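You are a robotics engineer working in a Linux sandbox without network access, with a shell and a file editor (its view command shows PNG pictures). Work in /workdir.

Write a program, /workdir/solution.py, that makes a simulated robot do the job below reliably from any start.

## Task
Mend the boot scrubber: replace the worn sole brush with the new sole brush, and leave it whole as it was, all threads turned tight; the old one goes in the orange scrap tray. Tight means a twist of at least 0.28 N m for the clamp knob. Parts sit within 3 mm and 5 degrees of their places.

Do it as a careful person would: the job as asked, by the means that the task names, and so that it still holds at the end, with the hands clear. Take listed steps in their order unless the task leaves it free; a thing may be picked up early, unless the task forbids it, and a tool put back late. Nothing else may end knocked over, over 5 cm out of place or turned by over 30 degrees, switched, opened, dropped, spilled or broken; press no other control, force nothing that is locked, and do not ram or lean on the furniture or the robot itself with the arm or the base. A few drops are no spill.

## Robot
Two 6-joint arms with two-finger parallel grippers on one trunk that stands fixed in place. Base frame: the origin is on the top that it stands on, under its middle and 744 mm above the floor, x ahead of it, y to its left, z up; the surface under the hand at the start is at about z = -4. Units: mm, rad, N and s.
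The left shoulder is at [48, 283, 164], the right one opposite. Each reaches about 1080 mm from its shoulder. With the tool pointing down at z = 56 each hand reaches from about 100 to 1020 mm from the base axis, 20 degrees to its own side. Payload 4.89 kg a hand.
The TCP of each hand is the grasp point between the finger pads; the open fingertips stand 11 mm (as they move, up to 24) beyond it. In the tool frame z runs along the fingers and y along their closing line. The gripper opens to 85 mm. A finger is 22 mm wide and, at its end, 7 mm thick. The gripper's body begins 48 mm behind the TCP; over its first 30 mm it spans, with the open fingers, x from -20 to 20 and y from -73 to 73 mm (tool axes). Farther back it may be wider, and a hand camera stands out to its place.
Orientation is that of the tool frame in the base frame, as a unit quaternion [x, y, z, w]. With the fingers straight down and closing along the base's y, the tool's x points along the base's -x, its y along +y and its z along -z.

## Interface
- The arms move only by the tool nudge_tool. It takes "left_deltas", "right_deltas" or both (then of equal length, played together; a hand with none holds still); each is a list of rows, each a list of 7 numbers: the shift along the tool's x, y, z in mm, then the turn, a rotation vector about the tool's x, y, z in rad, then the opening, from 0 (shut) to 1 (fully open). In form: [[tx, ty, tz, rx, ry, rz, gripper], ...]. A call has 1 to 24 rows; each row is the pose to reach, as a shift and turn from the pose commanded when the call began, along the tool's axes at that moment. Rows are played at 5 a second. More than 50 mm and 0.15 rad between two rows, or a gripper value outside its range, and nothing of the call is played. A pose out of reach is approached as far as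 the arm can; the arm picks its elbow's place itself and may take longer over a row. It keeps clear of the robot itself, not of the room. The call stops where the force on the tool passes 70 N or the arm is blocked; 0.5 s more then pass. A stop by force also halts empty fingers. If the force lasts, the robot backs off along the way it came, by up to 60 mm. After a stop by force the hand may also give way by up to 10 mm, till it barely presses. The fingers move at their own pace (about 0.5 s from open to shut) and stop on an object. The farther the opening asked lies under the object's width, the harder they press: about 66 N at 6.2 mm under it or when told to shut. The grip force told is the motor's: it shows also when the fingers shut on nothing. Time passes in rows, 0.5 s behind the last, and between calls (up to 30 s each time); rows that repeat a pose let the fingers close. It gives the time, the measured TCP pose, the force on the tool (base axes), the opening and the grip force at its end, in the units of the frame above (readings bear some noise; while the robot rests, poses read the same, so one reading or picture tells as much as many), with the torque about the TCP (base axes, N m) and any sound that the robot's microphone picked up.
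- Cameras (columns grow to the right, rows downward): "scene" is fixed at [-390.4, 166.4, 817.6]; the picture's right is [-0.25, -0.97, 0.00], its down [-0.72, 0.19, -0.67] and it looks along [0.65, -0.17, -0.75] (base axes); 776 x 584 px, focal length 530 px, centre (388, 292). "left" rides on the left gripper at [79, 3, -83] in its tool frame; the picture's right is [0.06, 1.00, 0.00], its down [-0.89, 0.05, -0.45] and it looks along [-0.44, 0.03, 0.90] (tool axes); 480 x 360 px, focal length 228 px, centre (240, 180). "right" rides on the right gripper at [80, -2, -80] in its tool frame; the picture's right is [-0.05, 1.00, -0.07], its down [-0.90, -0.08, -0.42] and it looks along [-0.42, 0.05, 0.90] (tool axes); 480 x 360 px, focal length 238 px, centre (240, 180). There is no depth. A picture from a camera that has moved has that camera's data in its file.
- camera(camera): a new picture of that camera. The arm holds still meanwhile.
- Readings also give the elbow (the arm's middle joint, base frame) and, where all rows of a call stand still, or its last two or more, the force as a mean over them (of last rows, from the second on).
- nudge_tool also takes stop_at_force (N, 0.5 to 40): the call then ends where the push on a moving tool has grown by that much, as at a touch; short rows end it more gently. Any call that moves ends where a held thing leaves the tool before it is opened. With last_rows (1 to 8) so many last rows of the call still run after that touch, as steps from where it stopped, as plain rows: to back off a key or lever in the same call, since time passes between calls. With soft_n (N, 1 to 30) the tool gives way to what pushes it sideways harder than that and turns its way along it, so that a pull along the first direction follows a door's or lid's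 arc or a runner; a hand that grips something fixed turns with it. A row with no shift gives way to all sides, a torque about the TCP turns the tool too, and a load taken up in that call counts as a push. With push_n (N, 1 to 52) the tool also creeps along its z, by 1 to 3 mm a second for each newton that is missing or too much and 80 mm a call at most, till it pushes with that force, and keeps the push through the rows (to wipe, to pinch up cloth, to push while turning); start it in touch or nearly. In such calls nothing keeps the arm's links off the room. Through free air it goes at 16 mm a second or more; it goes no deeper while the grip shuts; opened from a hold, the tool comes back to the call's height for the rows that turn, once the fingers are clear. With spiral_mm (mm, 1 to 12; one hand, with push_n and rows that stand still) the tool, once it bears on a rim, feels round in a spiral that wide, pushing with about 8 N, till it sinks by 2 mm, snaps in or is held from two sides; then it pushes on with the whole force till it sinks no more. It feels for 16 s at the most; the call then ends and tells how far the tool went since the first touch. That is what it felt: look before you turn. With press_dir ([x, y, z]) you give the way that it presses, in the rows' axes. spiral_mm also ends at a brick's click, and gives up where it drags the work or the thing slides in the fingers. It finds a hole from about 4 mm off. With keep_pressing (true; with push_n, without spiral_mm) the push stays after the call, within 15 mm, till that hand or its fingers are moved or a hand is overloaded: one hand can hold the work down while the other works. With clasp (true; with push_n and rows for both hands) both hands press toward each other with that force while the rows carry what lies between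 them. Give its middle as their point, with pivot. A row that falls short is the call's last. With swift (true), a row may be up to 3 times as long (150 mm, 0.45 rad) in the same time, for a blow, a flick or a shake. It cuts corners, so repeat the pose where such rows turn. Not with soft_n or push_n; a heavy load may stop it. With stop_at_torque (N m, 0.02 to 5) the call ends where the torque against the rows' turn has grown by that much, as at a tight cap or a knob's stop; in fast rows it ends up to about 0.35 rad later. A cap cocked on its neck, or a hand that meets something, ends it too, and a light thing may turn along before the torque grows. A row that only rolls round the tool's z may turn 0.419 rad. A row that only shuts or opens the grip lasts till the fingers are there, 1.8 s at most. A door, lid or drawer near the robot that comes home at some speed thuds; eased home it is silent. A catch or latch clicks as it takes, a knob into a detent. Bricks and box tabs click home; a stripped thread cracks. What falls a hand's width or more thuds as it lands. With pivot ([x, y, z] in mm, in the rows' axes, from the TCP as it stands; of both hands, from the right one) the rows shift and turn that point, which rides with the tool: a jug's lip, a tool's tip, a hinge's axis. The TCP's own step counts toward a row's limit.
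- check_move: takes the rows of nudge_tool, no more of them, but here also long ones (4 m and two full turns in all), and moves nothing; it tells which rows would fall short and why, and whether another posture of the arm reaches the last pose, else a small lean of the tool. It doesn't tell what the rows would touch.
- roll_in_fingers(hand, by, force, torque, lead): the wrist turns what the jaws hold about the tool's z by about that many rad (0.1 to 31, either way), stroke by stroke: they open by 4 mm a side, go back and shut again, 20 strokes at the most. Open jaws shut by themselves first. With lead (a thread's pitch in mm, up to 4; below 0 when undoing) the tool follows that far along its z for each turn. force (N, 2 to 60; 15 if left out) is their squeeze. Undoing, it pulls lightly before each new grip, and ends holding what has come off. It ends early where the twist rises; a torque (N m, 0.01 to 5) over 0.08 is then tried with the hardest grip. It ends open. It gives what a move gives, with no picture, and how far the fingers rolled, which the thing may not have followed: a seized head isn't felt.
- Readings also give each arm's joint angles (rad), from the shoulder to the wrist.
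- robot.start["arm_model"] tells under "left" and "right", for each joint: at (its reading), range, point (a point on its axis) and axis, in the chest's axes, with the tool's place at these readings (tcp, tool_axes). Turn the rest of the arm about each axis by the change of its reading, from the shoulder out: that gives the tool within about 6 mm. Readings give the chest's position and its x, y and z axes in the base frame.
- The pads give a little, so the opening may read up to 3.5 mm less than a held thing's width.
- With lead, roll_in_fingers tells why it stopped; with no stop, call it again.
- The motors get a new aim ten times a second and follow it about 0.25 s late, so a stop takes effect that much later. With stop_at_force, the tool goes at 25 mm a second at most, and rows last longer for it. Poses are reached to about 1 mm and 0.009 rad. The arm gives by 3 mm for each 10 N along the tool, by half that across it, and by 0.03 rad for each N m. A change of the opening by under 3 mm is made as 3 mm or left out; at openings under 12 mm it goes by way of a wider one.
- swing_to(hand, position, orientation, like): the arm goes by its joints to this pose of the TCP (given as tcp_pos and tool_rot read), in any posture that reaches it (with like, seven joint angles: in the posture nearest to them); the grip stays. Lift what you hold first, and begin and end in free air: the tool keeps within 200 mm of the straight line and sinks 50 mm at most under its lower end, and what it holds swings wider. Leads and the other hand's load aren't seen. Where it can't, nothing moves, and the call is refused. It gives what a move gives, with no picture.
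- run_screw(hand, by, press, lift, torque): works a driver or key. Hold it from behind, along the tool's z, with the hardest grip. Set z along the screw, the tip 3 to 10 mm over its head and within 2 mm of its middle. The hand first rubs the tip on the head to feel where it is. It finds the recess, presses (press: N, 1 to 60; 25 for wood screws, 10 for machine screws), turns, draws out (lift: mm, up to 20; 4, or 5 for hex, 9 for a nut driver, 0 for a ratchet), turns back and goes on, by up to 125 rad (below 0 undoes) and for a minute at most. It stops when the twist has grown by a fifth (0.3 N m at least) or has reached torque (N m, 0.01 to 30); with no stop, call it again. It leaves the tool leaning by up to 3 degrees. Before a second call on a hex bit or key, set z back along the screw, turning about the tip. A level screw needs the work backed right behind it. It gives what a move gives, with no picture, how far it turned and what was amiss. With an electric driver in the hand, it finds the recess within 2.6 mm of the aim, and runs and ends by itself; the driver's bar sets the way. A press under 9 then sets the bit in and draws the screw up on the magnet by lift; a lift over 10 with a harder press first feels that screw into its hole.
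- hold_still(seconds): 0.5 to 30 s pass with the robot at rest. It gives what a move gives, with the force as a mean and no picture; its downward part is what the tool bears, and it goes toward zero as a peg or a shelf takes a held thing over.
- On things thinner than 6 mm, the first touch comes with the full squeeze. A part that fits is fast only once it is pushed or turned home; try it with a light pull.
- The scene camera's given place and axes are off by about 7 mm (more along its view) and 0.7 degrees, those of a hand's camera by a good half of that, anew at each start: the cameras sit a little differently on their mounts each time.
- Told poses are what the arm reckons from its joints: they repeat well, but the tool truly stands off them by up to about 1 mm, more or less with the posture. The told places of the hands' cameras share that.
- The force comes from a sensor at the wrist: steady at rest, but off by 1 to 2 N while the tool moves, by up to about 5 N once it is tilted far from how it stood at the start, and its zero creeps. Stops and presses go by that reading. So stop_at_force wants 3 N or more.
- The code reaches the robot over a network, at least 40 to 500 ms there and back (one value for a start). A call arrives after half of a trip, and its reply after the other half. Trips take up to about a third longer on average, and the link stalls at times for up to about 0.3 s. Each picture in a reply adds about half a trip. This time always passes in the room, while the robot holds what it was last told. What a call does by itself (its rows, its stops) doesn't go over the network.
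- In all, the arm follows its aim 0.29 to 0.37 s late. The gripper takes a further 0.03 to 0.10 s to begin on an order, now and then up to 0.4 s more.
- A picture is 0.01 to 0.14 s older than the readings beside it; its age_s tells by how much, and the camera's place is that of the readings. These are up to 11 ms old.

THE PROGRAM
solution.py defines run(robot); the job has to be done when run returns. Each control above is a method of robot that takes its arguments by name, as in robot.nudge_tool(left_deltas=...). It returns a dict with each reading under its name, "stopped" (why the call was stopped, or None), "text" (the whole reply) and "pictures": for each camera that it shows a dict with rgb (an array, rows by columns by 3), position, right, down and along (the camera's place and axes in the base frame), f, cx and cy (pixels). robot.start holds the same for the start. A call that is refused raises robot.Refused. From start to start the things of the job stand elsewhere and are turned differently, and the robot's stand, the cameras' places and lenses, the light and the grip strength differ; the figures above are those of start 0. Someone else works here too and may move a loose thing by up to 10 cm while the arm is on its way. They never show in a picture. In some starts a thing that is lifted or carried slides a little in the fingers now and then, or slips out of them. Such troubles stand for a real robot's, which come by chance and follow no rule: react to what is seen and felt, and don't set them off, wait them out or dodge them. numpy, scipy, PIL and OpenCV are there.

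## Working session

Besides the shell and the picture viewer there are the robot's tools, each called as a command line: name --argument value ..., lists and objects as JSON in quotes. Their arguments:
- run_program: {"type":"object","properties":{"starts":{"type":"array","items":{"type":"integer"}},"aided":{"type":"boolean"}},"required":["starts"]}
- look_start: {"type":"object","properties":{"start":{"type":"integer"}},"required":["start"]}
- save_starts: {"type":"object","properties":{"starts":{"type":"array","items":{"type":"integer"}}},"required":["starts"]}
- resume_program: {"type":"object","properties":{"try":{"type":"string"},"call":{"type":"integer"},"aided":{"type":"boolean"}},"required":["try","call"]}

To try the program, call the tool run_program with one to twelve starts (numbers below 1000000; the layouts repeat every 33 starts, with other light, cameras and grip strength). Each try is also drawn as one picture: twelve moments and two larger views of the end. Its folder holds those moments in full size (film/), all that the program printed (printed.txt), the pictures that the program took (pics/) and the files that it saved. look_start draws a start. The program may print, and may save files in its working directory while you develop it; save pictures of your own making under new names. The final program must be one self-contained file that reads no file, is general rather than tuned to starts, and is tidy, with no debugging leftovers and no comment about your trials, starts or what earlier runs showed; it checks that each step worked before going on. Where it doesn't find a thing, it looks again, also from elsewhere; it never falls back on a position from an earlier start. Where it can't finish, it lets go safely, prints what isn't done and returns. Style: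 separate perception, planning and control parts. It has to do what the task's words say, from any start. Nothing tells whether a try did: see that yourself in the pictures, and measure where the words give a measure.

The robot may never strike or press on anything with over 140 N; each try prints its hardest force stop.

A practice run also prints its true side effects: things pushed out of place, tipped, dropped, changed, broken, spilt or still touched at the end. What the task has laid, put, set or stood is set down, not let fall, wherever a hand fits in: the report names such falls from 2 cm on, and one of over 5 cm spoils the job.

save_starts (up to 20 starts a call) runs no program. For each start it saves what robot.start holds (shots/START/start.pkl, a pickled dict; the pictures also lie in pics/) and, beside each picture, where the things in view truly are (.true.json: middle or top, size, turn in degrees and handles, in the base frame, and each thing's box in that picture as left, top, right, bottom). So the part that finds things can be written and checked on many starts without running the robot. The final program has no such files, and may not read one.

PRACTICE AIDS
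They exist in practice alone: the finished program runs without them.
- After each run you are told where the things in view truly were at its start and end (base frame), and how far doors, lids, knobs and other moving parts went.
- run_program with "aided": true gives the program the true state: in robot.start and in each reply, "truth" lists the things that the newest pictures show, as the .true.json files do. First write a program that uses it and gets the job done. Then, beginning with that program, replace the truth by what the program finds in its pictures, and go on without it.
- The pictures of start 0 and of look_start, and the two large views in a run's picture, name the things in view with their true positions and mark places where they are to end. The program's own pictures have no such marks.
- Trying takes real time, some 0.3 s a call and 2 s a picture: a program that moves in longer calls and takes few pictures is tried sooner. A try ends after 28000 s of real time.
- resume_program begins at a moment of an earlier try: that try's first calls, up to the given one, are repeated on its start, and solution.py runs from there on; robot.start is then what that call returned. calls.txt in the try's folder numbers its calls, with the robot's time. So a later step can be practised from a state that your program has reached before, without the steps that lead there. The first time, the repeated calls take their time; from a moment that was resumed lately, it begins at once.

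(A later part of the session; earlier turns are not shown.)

```bash
cd /workdir && cat src/c_tracking.py src/d_kinematics.py
```

```text
def merit(views, thing, others):
    """How strongly the views speak for a thing; not above zero if they don't."""
    share, count = support(views, thing, others)
    return (share - 0.5) * count - 6


class Scene:
    """What stands where: the table, the things on it, and those of them that make up the scrubber."""

    def __init__(self, views):
        for lens in {view.lens for view in views}:
            lens.learn_table([view for view in views if view.lens is lens])
        self.ground = Ground(views, TABLE_HEIGHT)
        self.things = [Thing("mast", np.eye(4))]
        leaflet, scrubber = Thing("leaflet", np.eye(4)), Thing("scrubber", np.eye(4))
        self.discover(views, leaflet)
        if not self.discover(views, scrubber):
            raise Trouble("the scrubber was not found")
        refine(views, [Freedom([scrubber], scrubber.frame, (20, 20, 8), (0, 0, 0.2), 0.05)], self.things,
               (14, 10, 6, 4, 3), calibrate=True)
        self.things.remove(scrubber)
        self.base = replace(scrubber, kind="base")
        self.assembly = [self.base] + [Thing(kind, np.eye(4), scrubber.scale, seat) for kind, seat in SEATS]
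        for part in self.assembly[1:]:
            part.frame = self.seat_of(part)
        self.things += self.assembly
        self.ground.points[..., 2] = self.ground.height = self.base.frame[2, 3]

    def seat_of(self, part):
        return self.base.frame @ pose(part.seat[:3, 3] * self.base.scale, part.seat[:3, :3])

    def besides(self, thing):
        return [other for other in self.things if other is not thing]

    def remove(self, thing):
        self.things = self.besides(thing)
        self.assembly = [part for part in self.assembly if part is not thing]

    @contextmanager
    def without(self, things):
        """The scene as it would be with these things gone."""
        kept, self.things = self.things, [thing for thing in self.things if thing not in things]
        yield
        self.things = kept

    def parts_of(self, host):
        return self.assembly if host is self.base else [host]

    def add(self, thing, frame, mounted=False):
        self.remove(thing)
        thing.frame = frame
        self.things.append(thing)
        if mounted:
            self.assembly.append(thing)

    def adopt_best(self, views, thing, guesses, held=()):
        """Refine the guesses and move the thing to the best one, if that is good enough."""
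        others, looks = self.besides(thing) + list(held), LOOKS[thing.kind]
        for guess in guesses:
            pivot = flat_pose(*guess.middle[:2], guess.frame[2, 3], yaw_of(guess.frame))
            refine(views, [Freedom([guess], pivot, (20, 20, 0), (0, 0, 0.2), looks.size, looks.stretch)], others, (10, 7, 5, 3, 2))
        merits = [merit(views, guess, others) for guess in guesses]
        if max(merits, default=0) <= 0:
            return False
        best = guesses[np.argmax(merits)]
        thing.scale, thing.stretch = best.scale, best.stretch
        self.add(thing, min(best.alike(), key=lambda frame: gap_between(frame, thing.frame)[1]))
        return True

    def hints(self, views, thing):
        looks = LOOKS[thing.kind]
        return self.ground.spots_coloured(views, looks.colours, looks.height, looks.width, self.besides(thing))[:3]

    def discover(self, views, thing):
        """Look for a thing all over the table."""
        looks, guesses = LOOKS[thing.kind], []
        for spot in self.hints(views, thing):
            yaws = looks.yaws
            if thing.kind in ("leaflet", "scrubber"):
                yaws = yaws[np.sin(yaws - np.arctan2(spot[1], spot[0])) < 0]
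            guesses.append(sweep(views, thing.laid(spot, np.eye(3)), self.besides(thing), looks.radius, looks.step, yaws))
        return self.adopt_best(views, thing, guesses)

    def track(self, views, thing, held=()):
        """Look for a thing where it was last seen, and round about."""
        if thing in self.assembly:
            self.track_assembly(views, held)
            return sum(merit(views, part, self.besides(part) + list(held)) for part in self.assembly) > 0
        looks = LOOKS[thing.kind]
        moved = sweep(views, thing, self.besides(thing) + list(held), 110, looks.step, looks.yaws)
        return self.adopt_best(views, thing, [replace(thing), moved], held=held)

    def track_assembly(self, views, held=(), calibrate=False):
        """Refit the base with the parts on it, each of which has some play."""
        size, rise = (0.02, 5) if calibrate else (0, 0)
        freedoms = [Freedom(self.assembly, self.base.frame, (3, 3, rise), (0, 0, 0.02), size)]
        for part in self.assembly[1:]:
            if part.kind == "knob":
                part.frame = sweep(views, part, self.besides(part), 0, 1, LOOKS["knob"].yaws).frame
            freedoms.append(Freedom([part], part.frame, *PLAY[part.kind]))
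        refine(views, freedoms, self.things + list(held), calibrate=calibrate)
        if calibrate:
            self.ground.points[..., 2] = self.ground.height = self.base.frame[2, 3]

    def track_held(self, view, thing):
        """Refit a thing that may have slid or turned between the pads; a small change is not believed."""
        knob = thing.kind == "knob"
        guess = sweep([view], thing, self.things, 0, 1, LOOKS["knob"].yaws) if knob else replace(thing)
        refine([view], [Freedom([guess], view.tool, (3, 0.5, 4), (0.01, 0.05, 0.2 if knob else 0.01))], self.things,
               (12, 8, 5, 3, 2))
        change = np.linalg.norm(guess.middle - thing.middle) + 60 * np.linalg.norm(guess.frame[:3, 2] - thing.frame[:3, 2])
        return guess if change > 4.5 and merit([view], guess, self.things) > 0 else thing

    def hiding_places(self, views):
        """The middles of the largest parts of the table that none of the views shows."""
        ground = self.ground
        hidden = ground.top & ~ground.footprints(self.things)
        solids = [solid for thing in self.things for solid in thing.solids()]
        for view in views:
            hidden[hidden] = ~view.sees(ground.points[hidden] + 10 * Z, solids)
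        room = ground.room(hidden)
        peaks = (room == ndimage.maximum_filter(room, 31)) & (room > 12)
        return ground.points[peaks][np.argsort(-room[peaks])]



# =============================================================================
# Planning
# =============================================================================

def hand_spheres(opening):
    """The gripper and its camera as spheres (x, y, z, radius) in the tool frame."""
    tip, half = fingertip_reach(opening), opening / 2
    finger = [(x, half + 3.8, tip - 4, 3.9) for x in (-7, 7)]
    finger += [(x, half + 6.7, tip - back, 6.7) for x in (-4.5, 4.5) for back in (13, 24, 35)]
    finger += [(x, half + 8, tip - 47, 10) for x in (-10, 10)]
    finger += [(0, half + 23, tip - 54, 13), (0, 0.6 * half + 36, -54, 14), (0, 0.25 * half + 47, -72, 18),
               (0, 0.4 * half + 16, -62, 20)]
    body = [(0, 0, -75, 24), (0, 0, -100, 40), (0, 0, -130, 42), (55, 0, -115, 20), (84, -9, -92, 24), (84, 9, -92, 24)]
    return np.concatenate([finger, np.multiply(finger, (1, -1, 1, 1)), body])


def sphere_gaps(moving, still):
    """For each set of moving spheres, the least gap to the still ones."""
    distances = np.linalg.norm(moving[..., :, None, :3] - still[..., None, :, :3], axis=-1)
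    return (distances - moving[..., :, None, 3] - still[..., None, :, 3]).min((-1, -2))


class Kinematics:
    """One arm in its elbow-up posture.

    A posture is (heading, shoulder, elbow, wrist slope, lean, roll).  Between
    two postures with the tool upright, a straight line keeps it upright.
    """
    LIMIT_MARGIN = 0.11
    COLUMN, UPPER_ARM, FOREARM, LINKS = 3, 15, 31, 38

    def __init__(self, model, chest):
        points = np.array(model["point"], float) + chest
        across = np.array(model["axis"][1], float)

        def in_plane(vector):
            return float(np.linalg.norm(vector - across * (vector @ across)))

        self.base = points[0]
        self.sign = np.sign(self.base[1])
        self.upper = in_plane(points[3] - points[1])
        self.fore = in_plane(points[4] - points[3])
        self.offset = abs((points[5] - points[0]) @ across)
        self.wrist = abs((points[6] - points[5]) @ np.array(model["axis"][5]))
        self.hand = abs((np.array(model["tcp"]) + chest - points[5]) @ np.array(model["axis"][6]))
        self.limits = np.array(model["range"], float)[[0, 1, 3, 4, 6]] + [self.LIMIT_MARGIN, -self.LIMIT_MARGIN]

    def _axes(self, heading):
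        zero = np.zeros_like(heading)
        return (np.stack([np.cos(heading), np.sin(heading), zero], -1),
                self.sign * np.stack([np.sin(heading), -np.cos(heading), zero], -1))

    def solve(self, tools):
        """Postures for an array of tool poses, and which of them are in reach."""
        tools = np.asarray(tools).reshape(-1, 4, 4)
        along = tools[:, :3, 2]
        centre = tools[:, :3, 3] - self.hand * along - self.base
        radius = np.maximum(np.hypot(centre[:, 0], centre[:, 1]), 1e-6)
        heading = wrapped(np.arctan2(centre[:, 1], centre[:, 0])
                          + self.sign * np.arcsin(np.minimum(self.offset / radius, 1)))
        ahead, inward = self._axes(heading)
        slope = np.arctan2((along * ahead).sum(1), -along[:, 2])
        lean = np.arcsin(np.clip((along * inward).sum(1), -1, 1))
        out = (centre * ahead).sum(1) - self.wrist * np.cos(slope)
        up = centre[:, 2] - self.wrist * np.sin(slope)
        cosine = (out ** 2 + up ** 2 - self.upper ** 2 - self.fore ** 2) / (2 * self.upper * self.fore)
        elbow = np.arccos(np.clip(cosine, -1, 1))
        shoulder = np.arctan2(out, up) - np.arctan2(self.fore * np.sin(elbow), self.upper + self.fore * np.cos(elbow))
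        link = ahead * np.cos(slope)[:, None] + Z * np.sin(slope)[:, None]
        roll = np.arctan2((link * tools[:, :3, 1]).sum(1), -(link * tools[:, :3, 0]).sum(1))
        joints = np.stack([heading, shoulder, elbow, shoulder + elbow + slope, roll], -1)
        reached = ((joints >= self.limits[:, 0]) & (joints <= self.limits[:, 1])).all(1)
        reached &= (radius > self.offset + 20) & (np.abs(lean) < 1.2) & (elbow > 0.3)
        return np.stack([heading, shoulder, elbow, slope, lean, roll], -1), reached

    def _chain(self, postures):
        heading, shoulder, elbow, slope, lean, roll = (a[:, None] for a in np.reshape(postures, (-1, 6)).T)
        ahead, inward = self._axes(heading[:, 0])
        knee = self.base + self.upper * (ahead * np.sin(shoulder) + Z * np.cos(shoulder))
        wrist = knee + self.fore * (ahead * np.sin(shoulder + elbow) + Z * np.cos(shoulder + elbow))
        link = ahead * np.cos(slope) + Z * np.sin(slope)
        centre = wrist + self.offset * inward + self.wrist * link
        along = (ahead * np.sin(slope) - Z * np.cos(slope)) * np.cos(lean) + inward * np.sin(lean)
        x_axis = -link * np.cos(roll) - np.cross(along, link) * np.sin(roll)
        tools = np.tile(np.eye(4), (len(ahead), 1, 1))
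        tools[:, :3] = np.stack([x_axis, np.cross(along, x_axis), along, centre + self.hand * along], -1)
        return inward, knee, wrist, centre, tools

    def tools(self, postures):
        return self._chain(postures)[-1]

    def spheres(self, postures, carried):
        """For each posture the spheres of the links, followed by the carried ones (given in the tool frame)."""
        inward, knee, wrist, centre, tools = self._chain(postures)
        base, along = self.base + 0 * knee, tools[:, :3, 2]
        links = [(base - 130 * Z, base, 3, 72), (base + 50 * inward, base + 155 * inward, 3, 64),
                 (base + 138 * inward, knee + 138 * inward, 9, 54), (knee + 25 * inward, knee + 150 * inward, 3, 62),
                 (knee + 7 * inward, wrist + 7 * inward, 10, 43), (wrist - 13 * inward, wrist + 90 * inward, 3, 45),
                 (wrist + self.offset * inward, centre, 3, 47), (centre - 20 * along, centre + 85 * along, 4, 43)]
        balls = [np.concatenate([start + (end - start) * t, np.full((len(knee), 1), radius)], 1)
                 for start, end, count, radius in links for t in np.linspace(0, 1, count)]
        centres = np.einsum("pij,nj->pni", tools[:, :3, :3], carried[:, :3]) + tools[:, None, :3, 3]
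        return np.hstack([np.stack(balls, 1), np.dstack([centres, np.tile(carried[:, 3], (len(tools), 1))])])
```

```bash
cd /workdir && cat src/d_planner.py
```

```text
@dataclass
class Handling:
    """How a kind of part is moved.

    It is approached from the hover height, sinks by the depth from the rim or
    stud top into its seat, and may seem to stop short of that by the slack.
    """
    weight: float
    hover: float
    depth: float
    slack: float


THREAD_LENGTH = 7.0
HANDLING = {
    "knob": Handling(0.5, 50, STUD_TOP - KNOB_SEAT - THREAD_LENGTH, 5),
    "side brush": Handling(5.5, 125, STUD_TOP - BLOCK_SEAT, 7),
    "frame": Handling(3.5, 135, STUD_TOP - FRAME_SEAT, 14),
    "worn brush": Handling(2.5, 100, FRAME_SEAT - POCKET_FLOOR, 4),
    "new brush": Handling(2.5, 100, FRAME_SEAT - POCKET_FLOOR, 4),
}


@dataclass
class Grip:
    """A way to hold a thing: the tool's pose in the thing's frame, the width between the pads, and how awkward it is."""
    tool: np.ndarray
    width: float
    cost: float

    @property
    def opening(self):
        return self.width + 13

    @property
    def release(self):
        return self.width + 7

    def fits(self, width):
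        return max(self.width - 6, 0.8) < width < self.width + 5


def grips_of(thing):
    """The ways to take an upright part from above."""
    scale = thing.scale

    def grip(x, y, tips, width, yaw, pitch, cost):
        rotation = pointing_down(yaw, pitch)
        lowest = np.array([x, y, tips + 11 * abs(np.sin(pitch))])
        return Grip(pose(lowest - rotation[:, 2] * fingertip_reach(width), rotation), width, cost)

    if thing.kind == "knob":
        return [grip(0, 0, 6 * scale, 39 * scale, yaw, 0, 0) for yaw in np.arange(12) * np.pi / 6]
    if thing.kind == "side brush":
        return [grip(0, 0, 63 * scale + 3, 38 * scale, yaw, pitch, 400 * abs(pitch))
                for yaw in (-np.pi / 2, np.pi / 2) for pitch in (0, 0.25, -0.25)]
    if thing.kind == "frame":
        return [grip(x * scale, -68.5 * scale, 9 * scale, 3 * scale, yaw, pitch, 3 * abs(x) + 400 * abs(pitch))
                for x in (0, -16, 16, -32, 32, -48, 48) for yaw in (0, np.pi) for pitch in (0, 0.3, -0.3)]
    return [grip(x, 0, 2.5, 52 * scale, yaw, pitch, 5 * abs(x) + 400 * abs(pitch - 0.25))
            for x in (0, -20, 20) for yaw in (0, np.pi) for pitch in (0.25, 0, 0.5, -0.25)]


@dataclass
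class Transfer:
    """A plan to move a part: which arm takes it how, and where it goes."""
    arm: object
    grip: Grip
    target: np.ndarray


class Planner:
    """Finds grips, places and routes that keep the arms clear of the scene and of each other."""
    TRAVEL_GAP, TRAVEL_HEIGHT = 14.0, 95.0

    def __init__(self, scene, arms):
        self.scene, self.arms, self.booked = scene, arms, {}

    def rival(self, arm):
        return next(other for other in self.arms if other is not arm)

    def clearance(self, arm, tools, opening, load=None, touching=(), rival=None):
        """The least free gap at each tool pose.  The load (a thing in the tool frame) may meet the touching things."""
        kinematics, ground = arm.kinematics, self.scene.ground
        balls, reached = arm.spheres(tools, opening, load)
        bare = kinematics.LINKS + len(hand_spheres(opening))
        if rival is None:
            rival = self.rival(arm).body()[:kinematics.COLUMN]
        gaps = [np.where(reached, np.inf, -np.inf), sphere_gaps(balls, rival) - 25,
                sphere_gaps(balls[:, kinematics.FOREARM:bare], balls[:, :kinematics.UPPER_ARM]) - 28,
                sphere_gaps(balls[:, kinematics.LINKS:], balls[:, :kinematics.FOREARM]) - 10]
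        balls[:, :kinematics.LINKS, 3] += 10
        balls = balls[:, kinematics.COLUMN:]
        bare -= kinematics.COLUMN
        gaps.append((ground.wall - 10 - balls[..., :3] @ ground.backward - balls[..., 3]).min(1))
        gaps.append((balls[..., 2] - balls[..., 3] - ground.height)[:, :bare if touching else None].min(1))
        for thing in self.scene.things:
            gaps.append(thing.gaps(balls[:, :bare] if thing in touching else balls).min(1))
        return np.min(gaps, 0)

    def reserved(self, arm, tool, height, load):
        """The room that an arm needs to come down on a pose from this height and, up at the knobs, to roll there."""
        rolls = np.arange(6) * np.pi / 3 if tool[2, 3] > self.scene.ground.height + KNOB_SEAT else [0]
        tools = [shifted(tool, height * Z)] + [tool @ flat_pose(0, 0, 0, roll) for roll in rolls]
        return np.concatenate([*arm.spheres(tools[:2], FULL_OPENING, load)[0], *arm.spheres(tools[1:], FULL_OPENING)[0]])

    def can_dip(self, arm, start, tool, height, opening, load, touching):
        """Whether the hand can get over this pose and straight down to it, with the other arm out of its way."""
        tools = [shifted(tool, rise * Z) for rise in np.linspace(0, height, 9)]
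        if any(self.clearance(arm, some, opening, load, touching).min() < 0.5 for some in (tools[:1], tools[1:])):
            return False
        rests = itertools.islice(self.rests(self.rival(arm), self.reserved(arm, tool, height, load)), 4)
        return any(self.route(arm, start, tools[-1], opening, load, waiting) for _, waiting in rests)

    def effort(self, arm, tool):
        """How unwelcome a pose is to an arm: far from its base, near its wrist's limit, or close to its own upper arm."""
        roll = arm.kinematics.solve(tool)[0][0, 5]
        balls = arm.spheres(tool, FULL_OPENING)[0][0]
        squeeze = sphere_gaps(balls[Kinematics.LINKS:], balls[:Kinematics.UPPER_ARM])
        return (0.5 * np.linalg.norm(tool[:2, 3] - arm.kinematics.base[:2]) + 20 * abs(roll) + 300 * max(0, abs(roll) - 2.5)
                + 3 * max(0, 70 - squeeze))

    def pickups(self, arm, part):
        """The grips with which the arm can lift the part where it is, the best first."""
        touching = self.scene.assembly if part in self.scene.assembly else self.scene.things[1:]
        for grip in sorted(grips_of(part), key=lambda grip: grip.cost + self.effort(arm, part.frame @ grip.tool)):
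            tool, height = part.frame @ grip.tool, HANDLING[part.kind].hover
            if (self.clearance(arm, [tool, shifted(tool, height * Z)], grip.width, part.at(inverse(grip.tool)), touching).min() > -4
                    and self.can_dip(arm, arm.aim, tool, height, grip.opening, None, ())):
                yield grip

    def delivery(self, arm, start, part, grip, targets, touching):
        """The first of the targets to which the arm can bring the part with this grip."""
        reached = arm.kinematics.solve([target @ grip.tool for target in targets])[1]
        with self.scene.without([part]):
            return next((target for target in itertools.compress(targets, reached) if self.can_dip(
                arm, start, target @ grip.tool, HANDLING[part.kind].hover, grip.release,
                part.at(inverse(grip.tool)), [part, *touching])), None)

    def transfer(self, part, targets, touching=()):
        """The easiest way to move the part to one of the targets; None if there is none."""
        options = []
        for arm in self.arms:
            for grip in self.pickups(arm, part):
                start = shifted(part.frame @ grip.tool, HANDLING[part.kind].hover * Z)
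                target = self.delivery(arm, start, part, grip, targets, touching)
                if target is not None:
                    cost = grip.cost + sum(self.effort(arm, frame @ grip.tool) for frame in (part.frame, target))
                    options.append((cost + gap_between(part.frame, target)[0], Transfer(arm, grip, target)))
                    break
        return min(options, key=lambda option: option[0])[1] if options else None

    def parking(self, part, near):
        """Poses on the bare table with room around them, the best first."""
        ground = self.scene.ground
        taken = self.scene.besides(part) + [other.at(frame) for other, frame in self.booked.items() if other is not part]
        spaces = ground.room(~ground.footprints(taken)), ground.room(ground.top)
        spots = ground.points[::5, ::5][ground.bare[::5, ::5]]
        options = []
        for yaw in np.arange(12) * np.pi / 6:
            laid = part.laid(np.zeros(3), turn(yaw * Z))
            cells = ground.cells(spots[:, None] + laid.points(30))
            bare, (apart, inland) = ground.bare[cells].mean(1), (space[cells].min(1) for space in spaces)
            costs = np.linalg.norm(spots - near, axis=1) + 9 * np.maximum(80 - apart, 0) + 4 * np.maximum(70 - inland, 0)
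            costs += 25 * abs(wrapped(yaw - yaw_of(part.frame))) + 1500 * (1 - bare) + np.maximum(200 - spots[:, 0], 0)
            options += [(costs[k], shifted(laid.frame, spots[k])) for k in np.flatnonzero((apart > 12) & (bare > 0.6) & (inland > 15))]
        options.sort(key=lambda option: option[0])
        return [options[k][1] for k in np.unique(np.geomspace(1, len(options) + 1, 150).astype(int))[:-1] - 1]

    def book_parking(self, parts):
        """Keep room for a stack of parts, given from the bottom up, so that the upper ones leave some for the lower."""
        for index, part in enumerate(parts):
            with self.scene.without(parts[index + 1:]):
                plan = self.transfer(part, self.parking(part, part.frame[:3, 3]))
            if plan:
                self.booked[part] = plan.target

    def stopovers(self, part, targets, touching):
        """A few poses on the table from which the part could be moved on to a target."""
        origin, found = part.frame, []
        for part.frame in self.parking(part, origin[:3, 3])[::3]:
            if len(found) < 4 and self.transfer(part, targets, touching):
                found.append(part.frame)
        part.frame = origin
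        return found

    def roll_range(self, arm, centre, opening):
        """The widest range of yaws through which the upright hand can roll about a point."""
        yaws = yaw_of(arm.kinematics.tools(arm.kinematics.solve(pose(centre, pointing_down(0)))[0] * [1, 1, 1, 1, 1, 0])[0])
        yaws = yaws + np.pi + np.arange(-28, 29) / 10
        free = self.clearance(arm, [pose(centre + 4 * Z, pointing_down(yaw)) for yaw in yaws], opening) > 6
        room = ndimage.distance_transform_edt(np.pad(free, 1))[1:-1]
        half = (room.max() - 1) / 10
        return yaws[room.argmax()] - half, yaws[room.argmax()] + half

    def ascent(self, arm, tool, height, opening, load, rival):
        """Poses from this one straight up to the height, or as far as the arm gets freely."""
        tools = [tool] + straight_line(tool, shifted(tool, max(height - tool[2, 3], 0) * Z), 15)
        gaps = self.clearance(arm, tools, opening, load, rival=rival)
        free = np.append(gaps >= min(self.TRAVEL_GAP, gaps[0] - 2), False)
        return tools[:free.argmin()]

    def route(self, arm, start, goal, opening, load, rival):
        """Three legs of tool poses to the goal: up, round by the joints, and down.  None if there is no free way."""
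        hang = max(end[2, 3] - arm.spheres(end, opening, load)[0][0, Kinematics.LINKS:, 2].min() for end in (start, goal))
        lowest = self.scene.ground.height + hang + self.TRAVEL_HEIGHT * (gap_between(start, goal)[0] > 30)
        widest, best = 0.0, None
        for height in lowest + np.array([0, 50, 100, 160, 230, 310]):
            up, down = (self.ascent(arm, end, height, opening, load, rival) for end in (start, goal))
            ends = arm.kinematics.solve([up[-1], down[-1]])[0]
            length = np.abs(ends[1] - ends[0]) @ [700, 500, 400, 300, 300, 150]
            swing = list(arm.kinematics.tools(np.linspace(*ends, int(length / 18) + 2)))
            gaps = self.clearance(arm, swing, opening, load, rival=rival)
            if gaps.min() > widest:
                widest, best = gaps.min(), [up, swing, down[::-1]]
            if best and gaps.min() >= min(self.TRAVEL_GAP, gaps[0] - 1, gaps[-1] - 1):
                break
        return best

    def rests(self, arm, reserved):
        """Poses in which an arm can wait, high up and clear of the reserved spheres, each with the arm's own spheres."""
        base, sign = arm.kinematics.base, arm.kinematics.sign
        rests = [pose(np.append(base[:2], height) + turn(bearing * Z) @ (reach * X), pointing_down(bearing - sign * np.pi / 4))
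                 for height, reach in ((400, 300), (600, 330)) for bearing in sign * np.array([-0.2, 0.3, 0.8, 1.3, 1.8, -0.6])]
        for rest in sorted(rests, key=lambda rest: not arm.is_at(rest)):
            body = arm.spheres(rest, arm.opening, arm.load)[0][0]
            if (sphere_gaps(body[Kinematics.COLUMN:], reserved) > 30
                    and self.clearance(arm, [rest], FULL_OPENING, arm.load).min() > self.TRAVEL_GAP):
                yield rest, body

    def journey(self, arm, goal, opening, reserved):
        """Routes for the other arm, which has to stay out of the reserved spheres, and then for this one."""
        other = self.rival(arm)
        for rest, waiting in self.rests(other, reserved):
            aside = [] if other.is_at(rest) else self.route(other, other.aim, rest, other.opening, other.load, arm.body())
            legs = None if aside is None else self.route(arm, arm.aim, goal, opening, arm.load, waiting)
            if legs is not None:
                return aside, legs
        return None

    def viewpoints(self, arms, target, distance, yaws=np.arange(8) * np.pi / 4):
        """Arms and tool poses from which a hand camera sees the surroundings of a point, the best first."""
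        around = target + 8 * Z + grid((-60, 0, 60), (-60, 0, 60), 0).reshape(-1, 3)
        solids = [solid for thing in self.scene.things for solid in thing.solids()]
        options = []
        for arm, yaw, pitch, scale in itertools.product(arms, yaws, (0.2, 0.55, -0.1), (1, 1.3)):
            rotation = pointing_down(yaw, pitch)
            eye = target - rotation @ unit(np.array([-0.3, 0, 0.95])) * distance * scale
            tool = pose(eye - rotation @ (80, 0, -81), rotation)
            if self.clearance(arm, [tool], FULL_OPENING).min() > self.TRAVEL_GAP:
                rays, reach = unit(around - eye), np.linalg.norm(around - eye, axis=1)
                own = arm.spheres(tool, FULL_OPENING)[0][0, :Kinematics.FOREARM]
                hidden = blocked(eye, rays, own, reach) | (cast(solids, eye, rays)[0] < reach - 60)
                cost = 1500 * hidden.mean() + 300 * (scale + abs(pitch - 0.2)) + self.effort(arm, tool)
                options.append((cost, arm, tool, np.column_stack([np.linspace(eye, target, 8), np.linspace(0, 30, 8)])))
        return [option[1:] for option in sorted(options, key=lambda option: option[0])]
```

```bash
cd /workdir && cat src/e_arm.py src/f_skills.py
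```

```text
# =============================================================================
# Control
# =============================================================================

class Link:
    """The robot together with its newest readings."""

    def __init__(self, robot):
        self.robot, self.readings = robot, dict(robot.start)

    def call(self, control, **arguments):
        try:
            reply = getattr(self.robot, control)(**arguments)
        except self.robot.Refused as refusal:
            raise Trouble(f"the robot refused a move ({refusal})") from refusal
        self.readings.update(reply)
        return reply


class Arm:
    """One arm: where it was last told to be, what it holds, and its plain moves."""
    ROWS, STRIDE, TWIST, ROLL = 21, 46.0, 0.14, 0.41

    def __init__(self, link, side):
        self.link, self.side, self.lens = link, side, Lens()
        self.kinematics = Kinematics(link.readings["arm_model"][side], np.array(link.readings["chest position"]))
        self.aim, self.opening = self.tool, min(self.width, FULL_OPENING)
        self.part = self.grip = None

    @property
    def load(self):
        """The held part in the tool frame."""
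        return self.part and self.part.at(inverse(self.grip.tool))

    def reading(self, name):
        return np.array(self.link.readings[f"{self.side}_{name}"], float)

    @property
    def tool(self):
        return pose(self.reading("tcp_pos"), Rotation.from_quat(self.reading("tool_rot")).as_matrix())

    @property
    def width(self):
        return float(self.reading("width"))

    def is_at(self, tool):
        return np.dot(gap_between(self.aim, tool), (1, 100)) < 5

    def spheres(self, tools, opening, load=None):
        """The spheres of the arm, hand and load at each tool pose, and which poses are in reach."""
        carried = hand_spheres(opening)
        if load is not None:
            carried = np.concatenate([carried, np.pad(load.hull_points(), ((0, 0), (0, 1)), constant_values=1)])
        postures, reached = self.kinematics.solve(tools)
        return self.kinematics.spheres(postures, carried), reached

    def body(self):
        return self.spheres(self.tool, self.width, self.load)[0][0]

    def play(self, tools, openings=None, **options):
        """Play poses as the rows of one call.  Only the stops asked for in the options may end it early."""
        openings = np.broadcast_to(self.opening if openings is None else openings, len(tools))
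        rows = [np.concatenate([*step_between(self.aim, tool), [np.clip(opening / FULL_OPENING, 0, 1)]]).tolist()
                for tool, opening in zip(tools, openings)]
        reply = self.link.call("nudge_tool", **{f"{self.side}_deltas": rows}, **options)
        stopped, short = reply["stopped"], "out of reach" in reply["text"]
        self.opening = float(openings[-1])
        self.aim = self.tool if stopped or short or "push_n" in options else tools[-1]
        if self.part and ("left the tool" in (stopped or "") or not self.grip.fits(self.width)):
            self.part.frame = self.tool @ self.load.frame
            lost, self.part = self.part, None
            raise Trouble(f"the {lost.kind} slipped out of the fingers")
        if short or stopped and not options:
            raise Trouble(f"the {self.side} arm did not get where it was sent ({stopped or 'out of reach'})")
        return reply

    def follow(self, tools, opening=None, **options):
        """Play any number of poses; tell whether a stop ended them."""
        return any(self.play(tools[first:first + self.ROWS], opening, **options)["stopped"]
                   for first in range(0, len(tools), self.ROWS))

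    def travel(self, legs, opening=None):
        """Follow finely spaced legs of a route in rows that are as long as allowed."""
        tools = [self.aim]
        for leg in legs:
            for tool, following in zip(leg, leg[1:] + [None]):
                ahead = (np.inf, np.inf) if following is None else gap_between(tools[-1], following)
                if (ahead[0] > self.STRIDE or ahead[1] > self.TWIST) and np.dot(gap_between(tools[-1], tool), (1, 100)) > 0.1:
                    tools += straight_line(tools[-1], tool, self.STRIDE, self.TWIST)
        self.follow(tools[1:], opening)

    def move(self, goal, opening=None, stride=30.0, **options):
        return self.follow(straight_line(self.aim, goal, stride, self.TWIST), opening, **options)

    def settle(self, goal, opening=None):
        """Move through free air till the measured pose is the goal."""
        for _ in range(3):
            self.aim = self.tool
            self.move(goal, opening)
            distance, angle = gap_between(self.tool, goal)
            if distance < 0.6 and angle < 0.006:
                break

    def feel(self, rise, force, stride=5.0):
        """Move up or down till the push grows by the force; tell whether it did."""
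        return self.move(shifted(self.aim, rise * Z), stride=stride, stop_at_force=force)

    def set_opening(self, opening):
        self.play([self.aim] * 2, opening)

    def rolled(self, angle, rise=0.0, stride=ROLL):
        """Poses that roll the tool anticlockwise, as seen from above, while it rises."""
        count = int(np.ceil(abs(angle) / stride))
        return [self.aim @ flat_pose(0, 0, -rise * k / count, -angle * k / count) for k in range(1, count + 1)]


def move_together(link, arms, goals):
    """Take both open hands in straight lines to their goals."""
    steps = [np.concatenate(step_between(arm.tool, goal)) for arm, goal in zip(arms, goals)]
    count = max(len(straight_line(arm.tool, goal, Arm.STRIDE, Arm.TWIST)) for arm, goal in zip(arms, goals))
    reply = link.call("nudge_tool", **{f"{arm.side}_deltas": [(step * k / count).tolist() + [1.0] for k in range(1, count + 1)]
                                       for arm, step in zip(arms, steps)})
    for arm in arms:
        arm.aim, arm.opening = arm.tool, FULL_OPENING
    if reply["stopped"]:
        raise Trouble(f"the arms were stopped ({reply['stopped']})")


LEAD = 1.25 / (2 * np.pi)
THREAD_ANGLE = 8 * 2 * np.pi
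TIGHT = 0.48


def squeeze(arm, grip):
    """Shut the fingers and check that they hold what was meant."""
    arm.set_opening(0.0)
    if not grip.fits(arm.width):
        arm.set_opening(grip.opening)
        raise Trouble("the fingers did not close on the part")


def lower_onto(arm, height, force, slack):
    """Lower the tool to a height, slowly at the end and at most by the slack beyond; tell whether it met something."""
    above = arm.aim[2, 3] - height
    if above > 10 and arm.feel(8 - above, force + 2):
        return True
    return arm.feel(height - slack - arm.aim[2, 3], force, stride=2.0)


def insert(arm, height):
    """Lower the held part into its seat, feeling round for the way in where it bears on a rim or a stud."""
    handling = HANDLING[arm.part.kind]
    rim, force = height + handling.depth * arm.part.scale, handling.weight + 5
    for attempt in range(4):
        touched = attempt == 0 and lower_onto(arm, rim, force, 5) or lower_onto(arm, height, force, 8)
        level = arm.tool[2, 3]
        if touched and level < height + handling.slack:
            return
        if not touched or attempt == 3:
            break
        arm.play([arm.aim] * 2, push_n=force + 2, spiral_mm=6, press_dir=(arm.aim[:3, :3].T @ -Z).tolist())
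        if arm.tool[2, 3] > level - 2:
            break
    raise Trouble(f"the {arm.part.kind} did not go into its place")


class KnobTurner:
    """Turns a knob on its stud in strokes, and keeps the hand centred on it by the force that it feels."""
    PULL = 3.0

    def __init__(self, arm, grip, yaws, free_force):
        self.arm, self.grip, self.yaws, self.free_force = arm, grip, yaws, free_force
        self.light = grip.width - 4.5

    @property
    def yaw(self):
        return np.mean(self.yaws) + wrapped(yaw_of(self.arm.aim) + np.pi - np.mean(self.yaws))

    def regrip(self, yaw, opening, sink=0.0):
        """Let go, roll to the yaw, take hold again and give way to any side force."""
        arm = self.arm
        back = [shifted(tool, -sink * Z) for tool in [arm.aim] + arm.rolled(yaw - self.yaw)]
        reply = arm.play(back + back[-1:] * 4, [self.grip.release] * (len(back) + 1) + [opening] * 3)
        if not self.grip.fits(arm.width):
            raise Trouble("the knob is not between the fingers")
        push = (reply[f"{arm.side}_mean force"] - self.free_force) * (1, 1, 0)
        if np.linalg.norm(push) > 3.5:
            arm.play([shifted(arm.aim, np.clip(0.12 * push, -1.5, 1.5))])

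    def undo(self):
        """Turn the knob anticlockwise till it follows a light pull."""
        arm, (low, high) = self.arm, self.yaws
        turned = 0.0
        while turned < 2 * THREAD_ANGLE:
            stubborn = turned == 0 or turned > THREAD_ANGLE
            angle = high - low if turned else min(high - low, 1.0)
            self.regrip(low, 0.0 if stubborn else self.light, self.PULL * (turned > 0))
            stroke = arm.rolled(angle, LEAD * angle + self.PULL / 2, Arm.ROLL if turned else 0.2)
            reply = arm.play(stroke + [shifted(stroke[-1], self.PULL / 2 * Z)] * 3)
            turned += angle
            if self.free_force[2] - reply[f"{arm.side}_mean force"][2] < 3:
                pulled = arm.aim
                if not arm.feel(4, 4, stride=2.0):
                    return
                arm.play([pulled])
        raise Trouble("a knob does not come off its stud")

    def run_down(self):
        """Turn the knob clockwise till it begins to bite."""
        arm, (low, high) = self.arm, self.yaws
        turned = 0.0
        while turned < THREAD_ANGLE:
            if self.yaw - low < 0.3:
                self.regrip(high, self.light)
            start = self.yaw
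            stopped = arm.play(arm.rolled(low - start, LEAD * (low - start), 0.3), stop_at_torque=0.12)["stopped"]
            turned += max(start - self.yaw, 0.3)
            if stopped and self.tighten():
                return
        raise Trouble("a knob does not come tight")

    def twist(self):
        """The twist on the knob, from a fresh reading."""
        return self.arm.play([self.arm.aim])[f"{self.arm.side}_torque"][2]

    def tighten(self):
        """Turn on in small steps; tell whether the knob came tight."""
        arm, (low, high) = self.arm, self.yaws
        self.regrip(high, self.grip.width - 6)
        for _ in range(14):
            if self.yaw - low < 0.1:
                self.regrip(high, self.grip.width - 6)
            arm.play(arm.rolled(-0.08))
            if arm.reading("torque")[2] > TIGHT and np.median([self.twist() for _ in range(3)]) > TIGHT - 0.04:
                return True
        return False
```

```bash
cd /workdir && cat src/g_job.py dev/debug.py dev/lg.sh dev/build.py
```

```text
class Mender:
    """Does the job: takes the scrubber apart, swaps the sole brush and builds it up again."""
    SURVEY = (((330, 170, 390), 0.0), ((250, 230, 410), 0.45))
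    ATTEMPTS = 7

    def __init__(self, robot):
        self.link = Link(robot)
        self.arms = [Arm(self.link, side) for side in SIDES]
        self.scene = self.planner = None
        self.to_do = ["take the scrubber apart", "put the worn brush in the tray", "fit the new brush",
                      "put the scrubber together and tighten the knobs"]

    # Looking

    def look(self, arm):
        picture = self.link.call("camera", camera=arm.side)["pictures"][arm.side]
        body = np.concatenate([other.body()[:Kinematics.FOREARM if other is arm else None] for other in self.arms])
        return View(picture, arm.lens, arm.tool, arm.width, body + (0, 0, 0, 11))

    def look_at(self, target, distance, arms=None, **options):
        """Take a free hand to where it sees the target, and a picture from there; None if there is no such place."""
        arms = [arm for arm in arms or self.arms if arm.load is None]
        for arm, tool, sight in self.planner.viewpoints(arms, target, distance, **options)[:4]:
            if self.go(arm, tool, FULL_OPENING, sight):
                return self.look(arm)
        return None

    def survey(self):
        """Find the table and the things on it, and calibrate both hand cameras on the scrubber."""
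        move_together(self.link, self.arms, [shifted(arm.tool, max(400 - arm.tool[2, 3], 0) * Z) for arm in self.arms])
        views = []
        for position, pitch in self.SURVEY:
            move_together(self.link, self.arms, [pose(np.multiply(position, (1, arm.kinematics.sign, 1)), pointing_down(0, pitch))
                                                 for arm in self.arms])
            views += [self.look(arm) for arm in self.arms]
        scene = self.scene = Scene(views)
        self.planner = Planner(scene, self.arms)
        tray, brush = Thing("tray", np.eye(4)), Thing("new brush", np.eye(4))
        scene.discover(views, tray)
        for arm, yaws in itertools.product(self.arms, ((1.2, 1.6, 2.0), (-1.2, -1.6, -2.0))):
            views += filter(None, [self.look_at(scene.base.middle, 240, [arm], yaws=yaws)])
        scene.track_assembly(views[2:], calibrate=True)
        brush.scale = scene.base.scale
        for thing in (tray, brush):
            self.find(thing, views)
        return tray, brush

    def find(self, thing, views):
        """Find a thing in these views, or else look closer at likely and at hidden places."""
        scene, views, visited = self.scene, list(filter(None, views)), []
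        for _ in range(10):
            if views and scene.discover(views, thing):
                return
            spots = [*(scene.hints(views, thing) if views else ()), *scene.hiding_places(views)]
            spots = [spot for spot in spots if all(np.linalg.norm(spot - other) > 60 for other in visited)]
            if not spots:
                break
            visited.append(spots[0])
            views += filter(None, [self.look_at(spots[0], 330)])
        raise Trouble(f"the {thing.kind} is nowhere to be seen")

    # Moving parts

    def go(self, arm, goal, opening, reserved):
        """Take a hand to the goal, with the other arm out of its way; tell whether there was a way."""
        journey = self.planner.journey(arm, goal, arm.width if arm.load else opening, reserved)
        if journey is not None:
            self.planner.rival(arm).travel(journey[0])
            arm.travel(journey[1], opening)
        return journey is not None

    def hover(self, arm, tool, height, opening):
        """Take a hand to this height above a pose."""
        if not self.go(arm, shifted(tool, height * Z), opening, self.planner.reserved(arm, tool, height, arm.load)):
            raise Trouble(f"there is no free way for the {arm.side} arm")

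    def take(self, part, arm, grip):
        """Grip a part and lift it clear; a knob on its stud is unscrewed first."""
        scene, planner, handling = self.scene, self.planner, HANDLING[part.kind]
        tool, mounted = part.frame @ grip.tool, part in scene.assembly
        wide = planner.clearance(arm, [shifted(tool, handling.hover * Z)], FULL_OPENING).min() > 5
        self.hover(arm, tool, handling.hover, FULL_OPENING if wide else grip.opening)
        if not scene.track([self.look(arm)], part):
            scene.remove(part)
            raise Trouble(f"the {part.kind} is not where it was")
        part.frame = min(part.alike(), key=lambda frame: gap_between(frame @ grip.tool, tool)[1])
        goal = pose((part.frame @ grip.tool)[:3, 3], tool[:3, :3]) if part.kind == "knob" else part.frame @ grip.tool
        if np.dot(gap_between(goal, tool), (1, 80)) > 12:
            raise Trouble(f"the {part.kind} has been moved")
        clear = part.points(1e3)[:, 2].max() + 8 + fingertip_reach(grip.opening) - goal[2, 3]
        arm.settle(shifted(goal, clear * Z), grip.opening)
        free_force = arm.reading("force")
        if arm.feel(-clear, 7):
            raise Trouble(f"the fingers met something on their way to the {part.kind}")
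        if mounted and part.kind == "knob":
            self.knob_turner(arm, grip, free_force).undo()
        squeeze(arm, grip)
        scene.remove(part)
        arm.part, arm.grip = part, grip
        lifted = shifted(arm.aim, handling.hover * Z)
        if mounted and arm.feel(handling.depth * part.scale + 4, handling.weight + 25):
            raise Trouble(f"the {part.kind} sticks")
        arm.move(lifted)

    def knob_turner(self, arm, grip, free_force):
        low, high = self.planner.roll_range(arm, arm.aim[:3, 3], grip.opening)
        if high - low < 0.5:
            raise Trouble("there is no room to turn the knob")
        return KnobTurner(arm, grip, (low, high), free_force)

    def line_up(self, arm, places, host):
        """Hold the part over one of its places, and see there how it hangs and where the host stands."""
        scene, part = self.scene, arm.part
        for _ in range(3):
            target = self.planner.delivery(arm, arm.aim, part, arm.grip, places(), scene.parts_of(host))
            if target is None:
                break
            self.hover(arm, target @ arm.grip.tool, HANDLING[part.kind].hover, 0.0)
            view = self.look(arm)
            carried = scene.track_held(view, part.at(arm.tool @ arm.load.frame))
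            arm.grip = replace(arm.grip, tool=inverse(carried.frame) @ arm.tool)
            if part.kind == "knob":
                target = flat_pose(*target[:3, 3], yaw_of(carried.frame))
            if host is None:
                return target
            before = host.frame
            if not scene.track([view], host, [carried]) and host is not scene.base:
                scene.remove(host)
                raise Trouble(f"the {host.kind} is not where it was")
            if np.dot(gap_between(before, host.frame), (1, 100)) < 10:
                return host.frame @ inverse(before) @ target
        raise Trouble(f"the {part.kind} cannot be put down with this grip")

    def put(self, arm, places, host=None):
        """Bring the held part to one of its places and let go of it there."""
        scene, part, handling = self.scene, arm.part, HANDLING[arm.part.kind]
        mounting = host is scene.base
        target = self.line_up(arm, places, host)
        tool = target @ arm.grip.tool
        arm.settle(shifted(tool, (handling.depth * part.scale + 10 if mounting else 45) * Z))
        free_force = arm.reading("force")
        if mounting:
            insert(arm, tool[2, 3])
        elif not lower_onto(arm, tool[2, 3], handling.weight + 3, 10) or arm.tool[2, 3] > tool[2, 3] + handling.slack + 6:
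            scene.ground.bare &= ~scene.ground.footprints([part.at(target)])
            raise Trouble(f"the {part.kind} found no proper footing")
        scene.add(part, target, mounting)
        arm.part = None
        if mounting and part.kind == "knob":
            self.knob_turner(arm, arm.grip, free_force).run_down()
        arm.set_opening(arm.grip.release)
        arm.move(shifted(arm.aim, handling.hover * Z))
        if not scene.track([self.look(arm)], part):
            scene.remove(part)
            raise Trouble(f"the {part.kind} is not where it was put")

    def back_off(self):
        """After trouble: lift the hands out of the work, and set down what they hold."""
        for arm in self.arms:
            arm.aim = arm.tool
            rises = np.arange(0, self.scene.ground.height + 260 - arm.aim[2, 3], 10)
            rise = max((rise for rise in rises if arm.kinematics.solve(shifted(arm.aim, rise * Z))[1]), default=0)
            if arm.part is None and arm.opening < FULL_OPENING:
                arm.set_opening(max(arm.opening, min(arm.width + 8, FULL_OPENING)))
            if rise > 10 and arm.feel(rise, 30):
                raise Trouble(f"the {arm.side} hand is caught")
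            if arm.part:
                self.put(arm, lambda: self.planner.parking(arm.part, arm.aim[:3, 3]))

    def bring(self, part, places, host=None):
        """Move a part to one of its places, on the host or else on the table; try again after trouble."""
        scene, planner, troubled = self.scene, self.planner, False
        for _ in range(self.ATTEMPTS):
            try:
                if troubled:
                    self.back_off()
                for thing in (part, host):
                    if thing and thing not in scene.things:
                        self.find(thing, [self.look_at(thing.frame[:3, 3] * (1, 1, 0), 330)])
                plan = planner.transfer(part, places(), scene.parts_of(host))
                if plan:
                    self.take(part, plan.arm, plan.grip)
                    return self.put(plan.arm, places, host)
                stopovers = planner.stopovers(part, places(), scene.parts_of(host))
                plan = planner.transfer(part, stopovers)
                if plan is None:
                    break
                self.take(part, plan.arm, plan.grip)
                self.put(plan.arm, lambda: stopovers)
            except Trouble as trouble:
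                print(f"Trying again: {trouble}.")
                troubled = True
        raise Trouble(f"the {part.kind} could not be moved to its place")

    def park(self, part):
        origin = part.frame[:3, 3]
        self.bring(part, lambda: self.planner.parking(part, origin))

    def scrap(self, part, tray):
        self.bring(part, lambda: [tray.frame @ flat_pose(0, y, 4, yaw) for y in (0, -12, 12) for yaw in (-np.pi / 2, np.pi / 2)], tray)

    def mount(self, part):
        lift = THREAD_LENGTH * (part.kind == "knob")
        self.bring(part, lambda: part.at(shifted(self.scene.seat_of(part), lift * Z)).alike(), self.scene.base)

    def mend(self):
        tray, new = self.survey()
        worn, *cover = self.scene.assembly[1:]
        new.seat = worn.seat
        self.planner.book_parking(cover)
        for part in reversed(cover):
            self.park(part)
            self.planner.booked.pop(part, None)
        self.to_do.pop(0)
        self.scrap(worn, tray)
        self.to_do.pop(0)
        self.mount(new)
        self.to_do.pop(0)
        for part in cover:
            self.mount(part)
        self.to_do.pop(0)

    def withdraw(self):
        """Set down whatever is held, and lift the hands clear."""
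        for _ in range(3 if self.planner else 0):
            try:
                return self.back_off()
            except Trouble as trouble:
                print(f"While letting go: {trouble}.")


def run(robot):
    mender = Mender(robot)
    try:
        mender.mend()
    except Trouble as trouble:
        print(f"Stopped because {trouble}. Not done: {'; '.join(mender.to_do)}.")
    mender.withdraw()


# ---- development aids (appended by dev/build.py only) ----
import pickle as _pk, time as _tm, traceback as _tb
np.set_printoptions(precision=1, suppress=True, linewidth=200)
_LOG = []; _VIEWS = []; _S = {'n': 0, 'truth': [], 't': 0}
_NAME = {'base':'scrubber base','new brush':'new sole brush','worn brush':'worn sole brush','frame':'scraper frame','side brush':'side brush','knob':'clamp knob','tray':'scrap tray','leaflet':'scrubber leaflet'}
def _log(*a): _LOG.append(f"[{_S['n']} {_S['t']:.0f}s] " + ' '.join(str(x) for x in a))
_print = print
def print(*a): _log('PRINT', *a); _print(f"[{_S['n']}]", *a)
def _err(t):
    c = [x for x in _S['truth'] if x['name'] == _NAME.get(t.kind) and 'centre' in x]
    if not c: return f"{t.kind} at {t.middle} yaw {np.degrees(yaw_of(t.frame)):.1f} tilt {np.degrees(tilt_of(t.frame)):.1f}"
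    x = min(c, key=lambda x: np.linalg.norm(x['centre'] - t.middle))
    return f"{t.kind} err {t.middle - x['centre']} yaw {np.degrees(wrapped(yaw_of(t.frame) - np.radians(x['yaw']), 2*np.pi/SYMMETRY.get(t.kind,1))):.1f} tilt {np.degrees(tilt_of(t.frame)):.1f}/{x.get('tilt')} true {x['centre']} {x['yaw']}"
def _wrap(cls, name, before=None, after=None):
    f = getattr(cls, name)
    def g(self, *a, **k):
        if before: before(self, *a, **k)
        t = _tm.process_time(); r = f(self, *a, **k); _S['dt'] = _tm.process_time() - t
        if after: after(self, r, *a, **k)
        return r
    setattr(cls, name, g)
def _called(self, r, control, **k):
    _S['n'] += 1; _S['t'] = r.get('t', _S['t'])
    if control == 'camera':
        _S['truth'] = r.get('truth') or []; return
    for side in SIDES:
        if side + '_deltas' in k and control != 'check_move':
            rows = k[side + '_deltas']; o = {a: b for a, b in k.items() if 'deltas' not in a and a != 'press_dir'}
            extra = [l[:150] for l in r['text'].split('\n') if 'out of reach' in l or 'first touch' in l or 'ound' in l or 'heard' in l]
            _log('  .', side[0], len(rows), np.array(rows[-1][:3]), f"rz {rows[-1][5]:.2f} g {rows[-1][6]*85:.0f}", o or '', '->', r[side+'_tcp_pos'], 'F', r.get(side+'_mean force', r[side+'_force']), 'T', r[side+'_torque'], 'w', r[side+'_width'], r[side+'_grip_force'], (r['stopped'] or '')[:45], *extra)
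_wrap(Link, 'call', after=_called)
_vi = View.__init__
def _view(self, picture, lens, tool, opening, body):
    _vi(self, picture, lens, tool, opening, body); self.n = _S['n']; _S['last'] = dict(n=_S['n'], picture={k: v for k, v in picture.items() if k != 'rgb'}, tool=tool, opening=opening, body=np.float32(body), error=lens.error.copy(), colour=lens.table_colour.copy(), truth=_S['truth'])
View.__init__ = _view
def _looked(self, v, arm):
    d = _S['last']; d['side'] = arm.side; d['load'] = arm.part and (arm.load.kind, arm.load.frame, arm.load.scale)
    d['things'] = [(t.kind, t.frame, t.scale, t in self.scene.assembly, t.seat, t.stretch) for t in self.scene.things] if self.scene else []
    d['tools'] = [a.tool for a in self.arms]
    _VIEWS.append(d); _log('look', arm.side)
_wrap(Mender, 'look', after=_looked)
_wrap(Scene, 'track', after=lambda s, r, v, t, *a, **k: _log('track', r, _err(t), 'sup %.2f %.0f' % support(v, t, s.besides(t))))
_wrap(Scene, 'discover', after=lambda s, r, v, t, *a, **k: _log('discover', r, _err(t), 'sup %.2f %.0f' % support(v, t, s.besides(t)), '%.1fs' % _S['dt']))
_wrap(Scene, 'track_assembly', after=lambda s, r, v, *a, **k: _log(' assembly', _err(s.base), 'len %.1f' % (290 * s.base.scale), 'sup %.2f %.0f' % support(v, s.base, s.besides(s.base))))
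_wrap(Scene, 'track_held', after=lambda s, r, v, t: _log('held', _err(t).split('true')[0], *(('SLID', (r.middle - t.middle) @ v.tool[:3, :3], _err(r), 'sup %.2f %.0f' % support([v], r, s.things)) if r is not t else ())))
_wrap(Planner, 'transfer', after=lambda s, r, p, *a, **k: _log('PLAN', p.kind, r and (r.arm.side, r.grip.tool[:3, 3], 'cost %.0f' % r.grip.cost, 'to', r.target[:3, 3]), '%.1fs' % _S['dt']))
_wrap(Planner, 'journey', after=lambda s, r, arm, goal, *a, **k: _log(' journey', arm.side, goal[:3, 3], r and [[len(l) for l in x] for x in r], '%.1fs' % _S['dt']))
_run = run
def run(robot):
    try: _run(robot)
    except Exception: _print(_tb.format_exc()[-900:])
    finally:
        open('log.txt', 'w').write('\n'.join(_LOG) + '\n'); _pk.dump(_VIEWS, open('views.pkl', 'wb'))
#!/bin/bash
# lg.sh RUN_start [from [to]] : no range = only non-motion lines
f=/workdir/runs/$1/log.txt
if [ -z "$2" ]; then grep -v '\]   \. \| look \| journey' $f | sed 's/ true \[[^]]*\] [-0-9.]*//; s/tilt 0.0\/0 //' | cut -c1-200
else awk -v a=$2 -v b=${3:-99999} '{n=substr($1,2)+0; if(n>=a&&n<=b)print}' $f | sed 's/ true \[[^]]*\] [-0-9.]*//; s/tilt 0.0\/0 //; s/, / /g; s/stop_at_//' | cut -c1-230; fi
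"""python3 dev/build.py [final] [extra files]: join src/*.py into solution.py (with the logging unless 'final')."""
import glob, sys
text=''.join(open(f).read() for f in sorted(glob.glob('/workdir/src/*.py')))
if 'final' not in sys.argv: text+=open('/workdir/dev/debug.py').read()+''.join(open(f).read() for f in sys.argv[1:])
compile(text,'solution.py','exec'); open('/workdir/solution.py','w').write(text); print(text.count('\n'),'lines')
```

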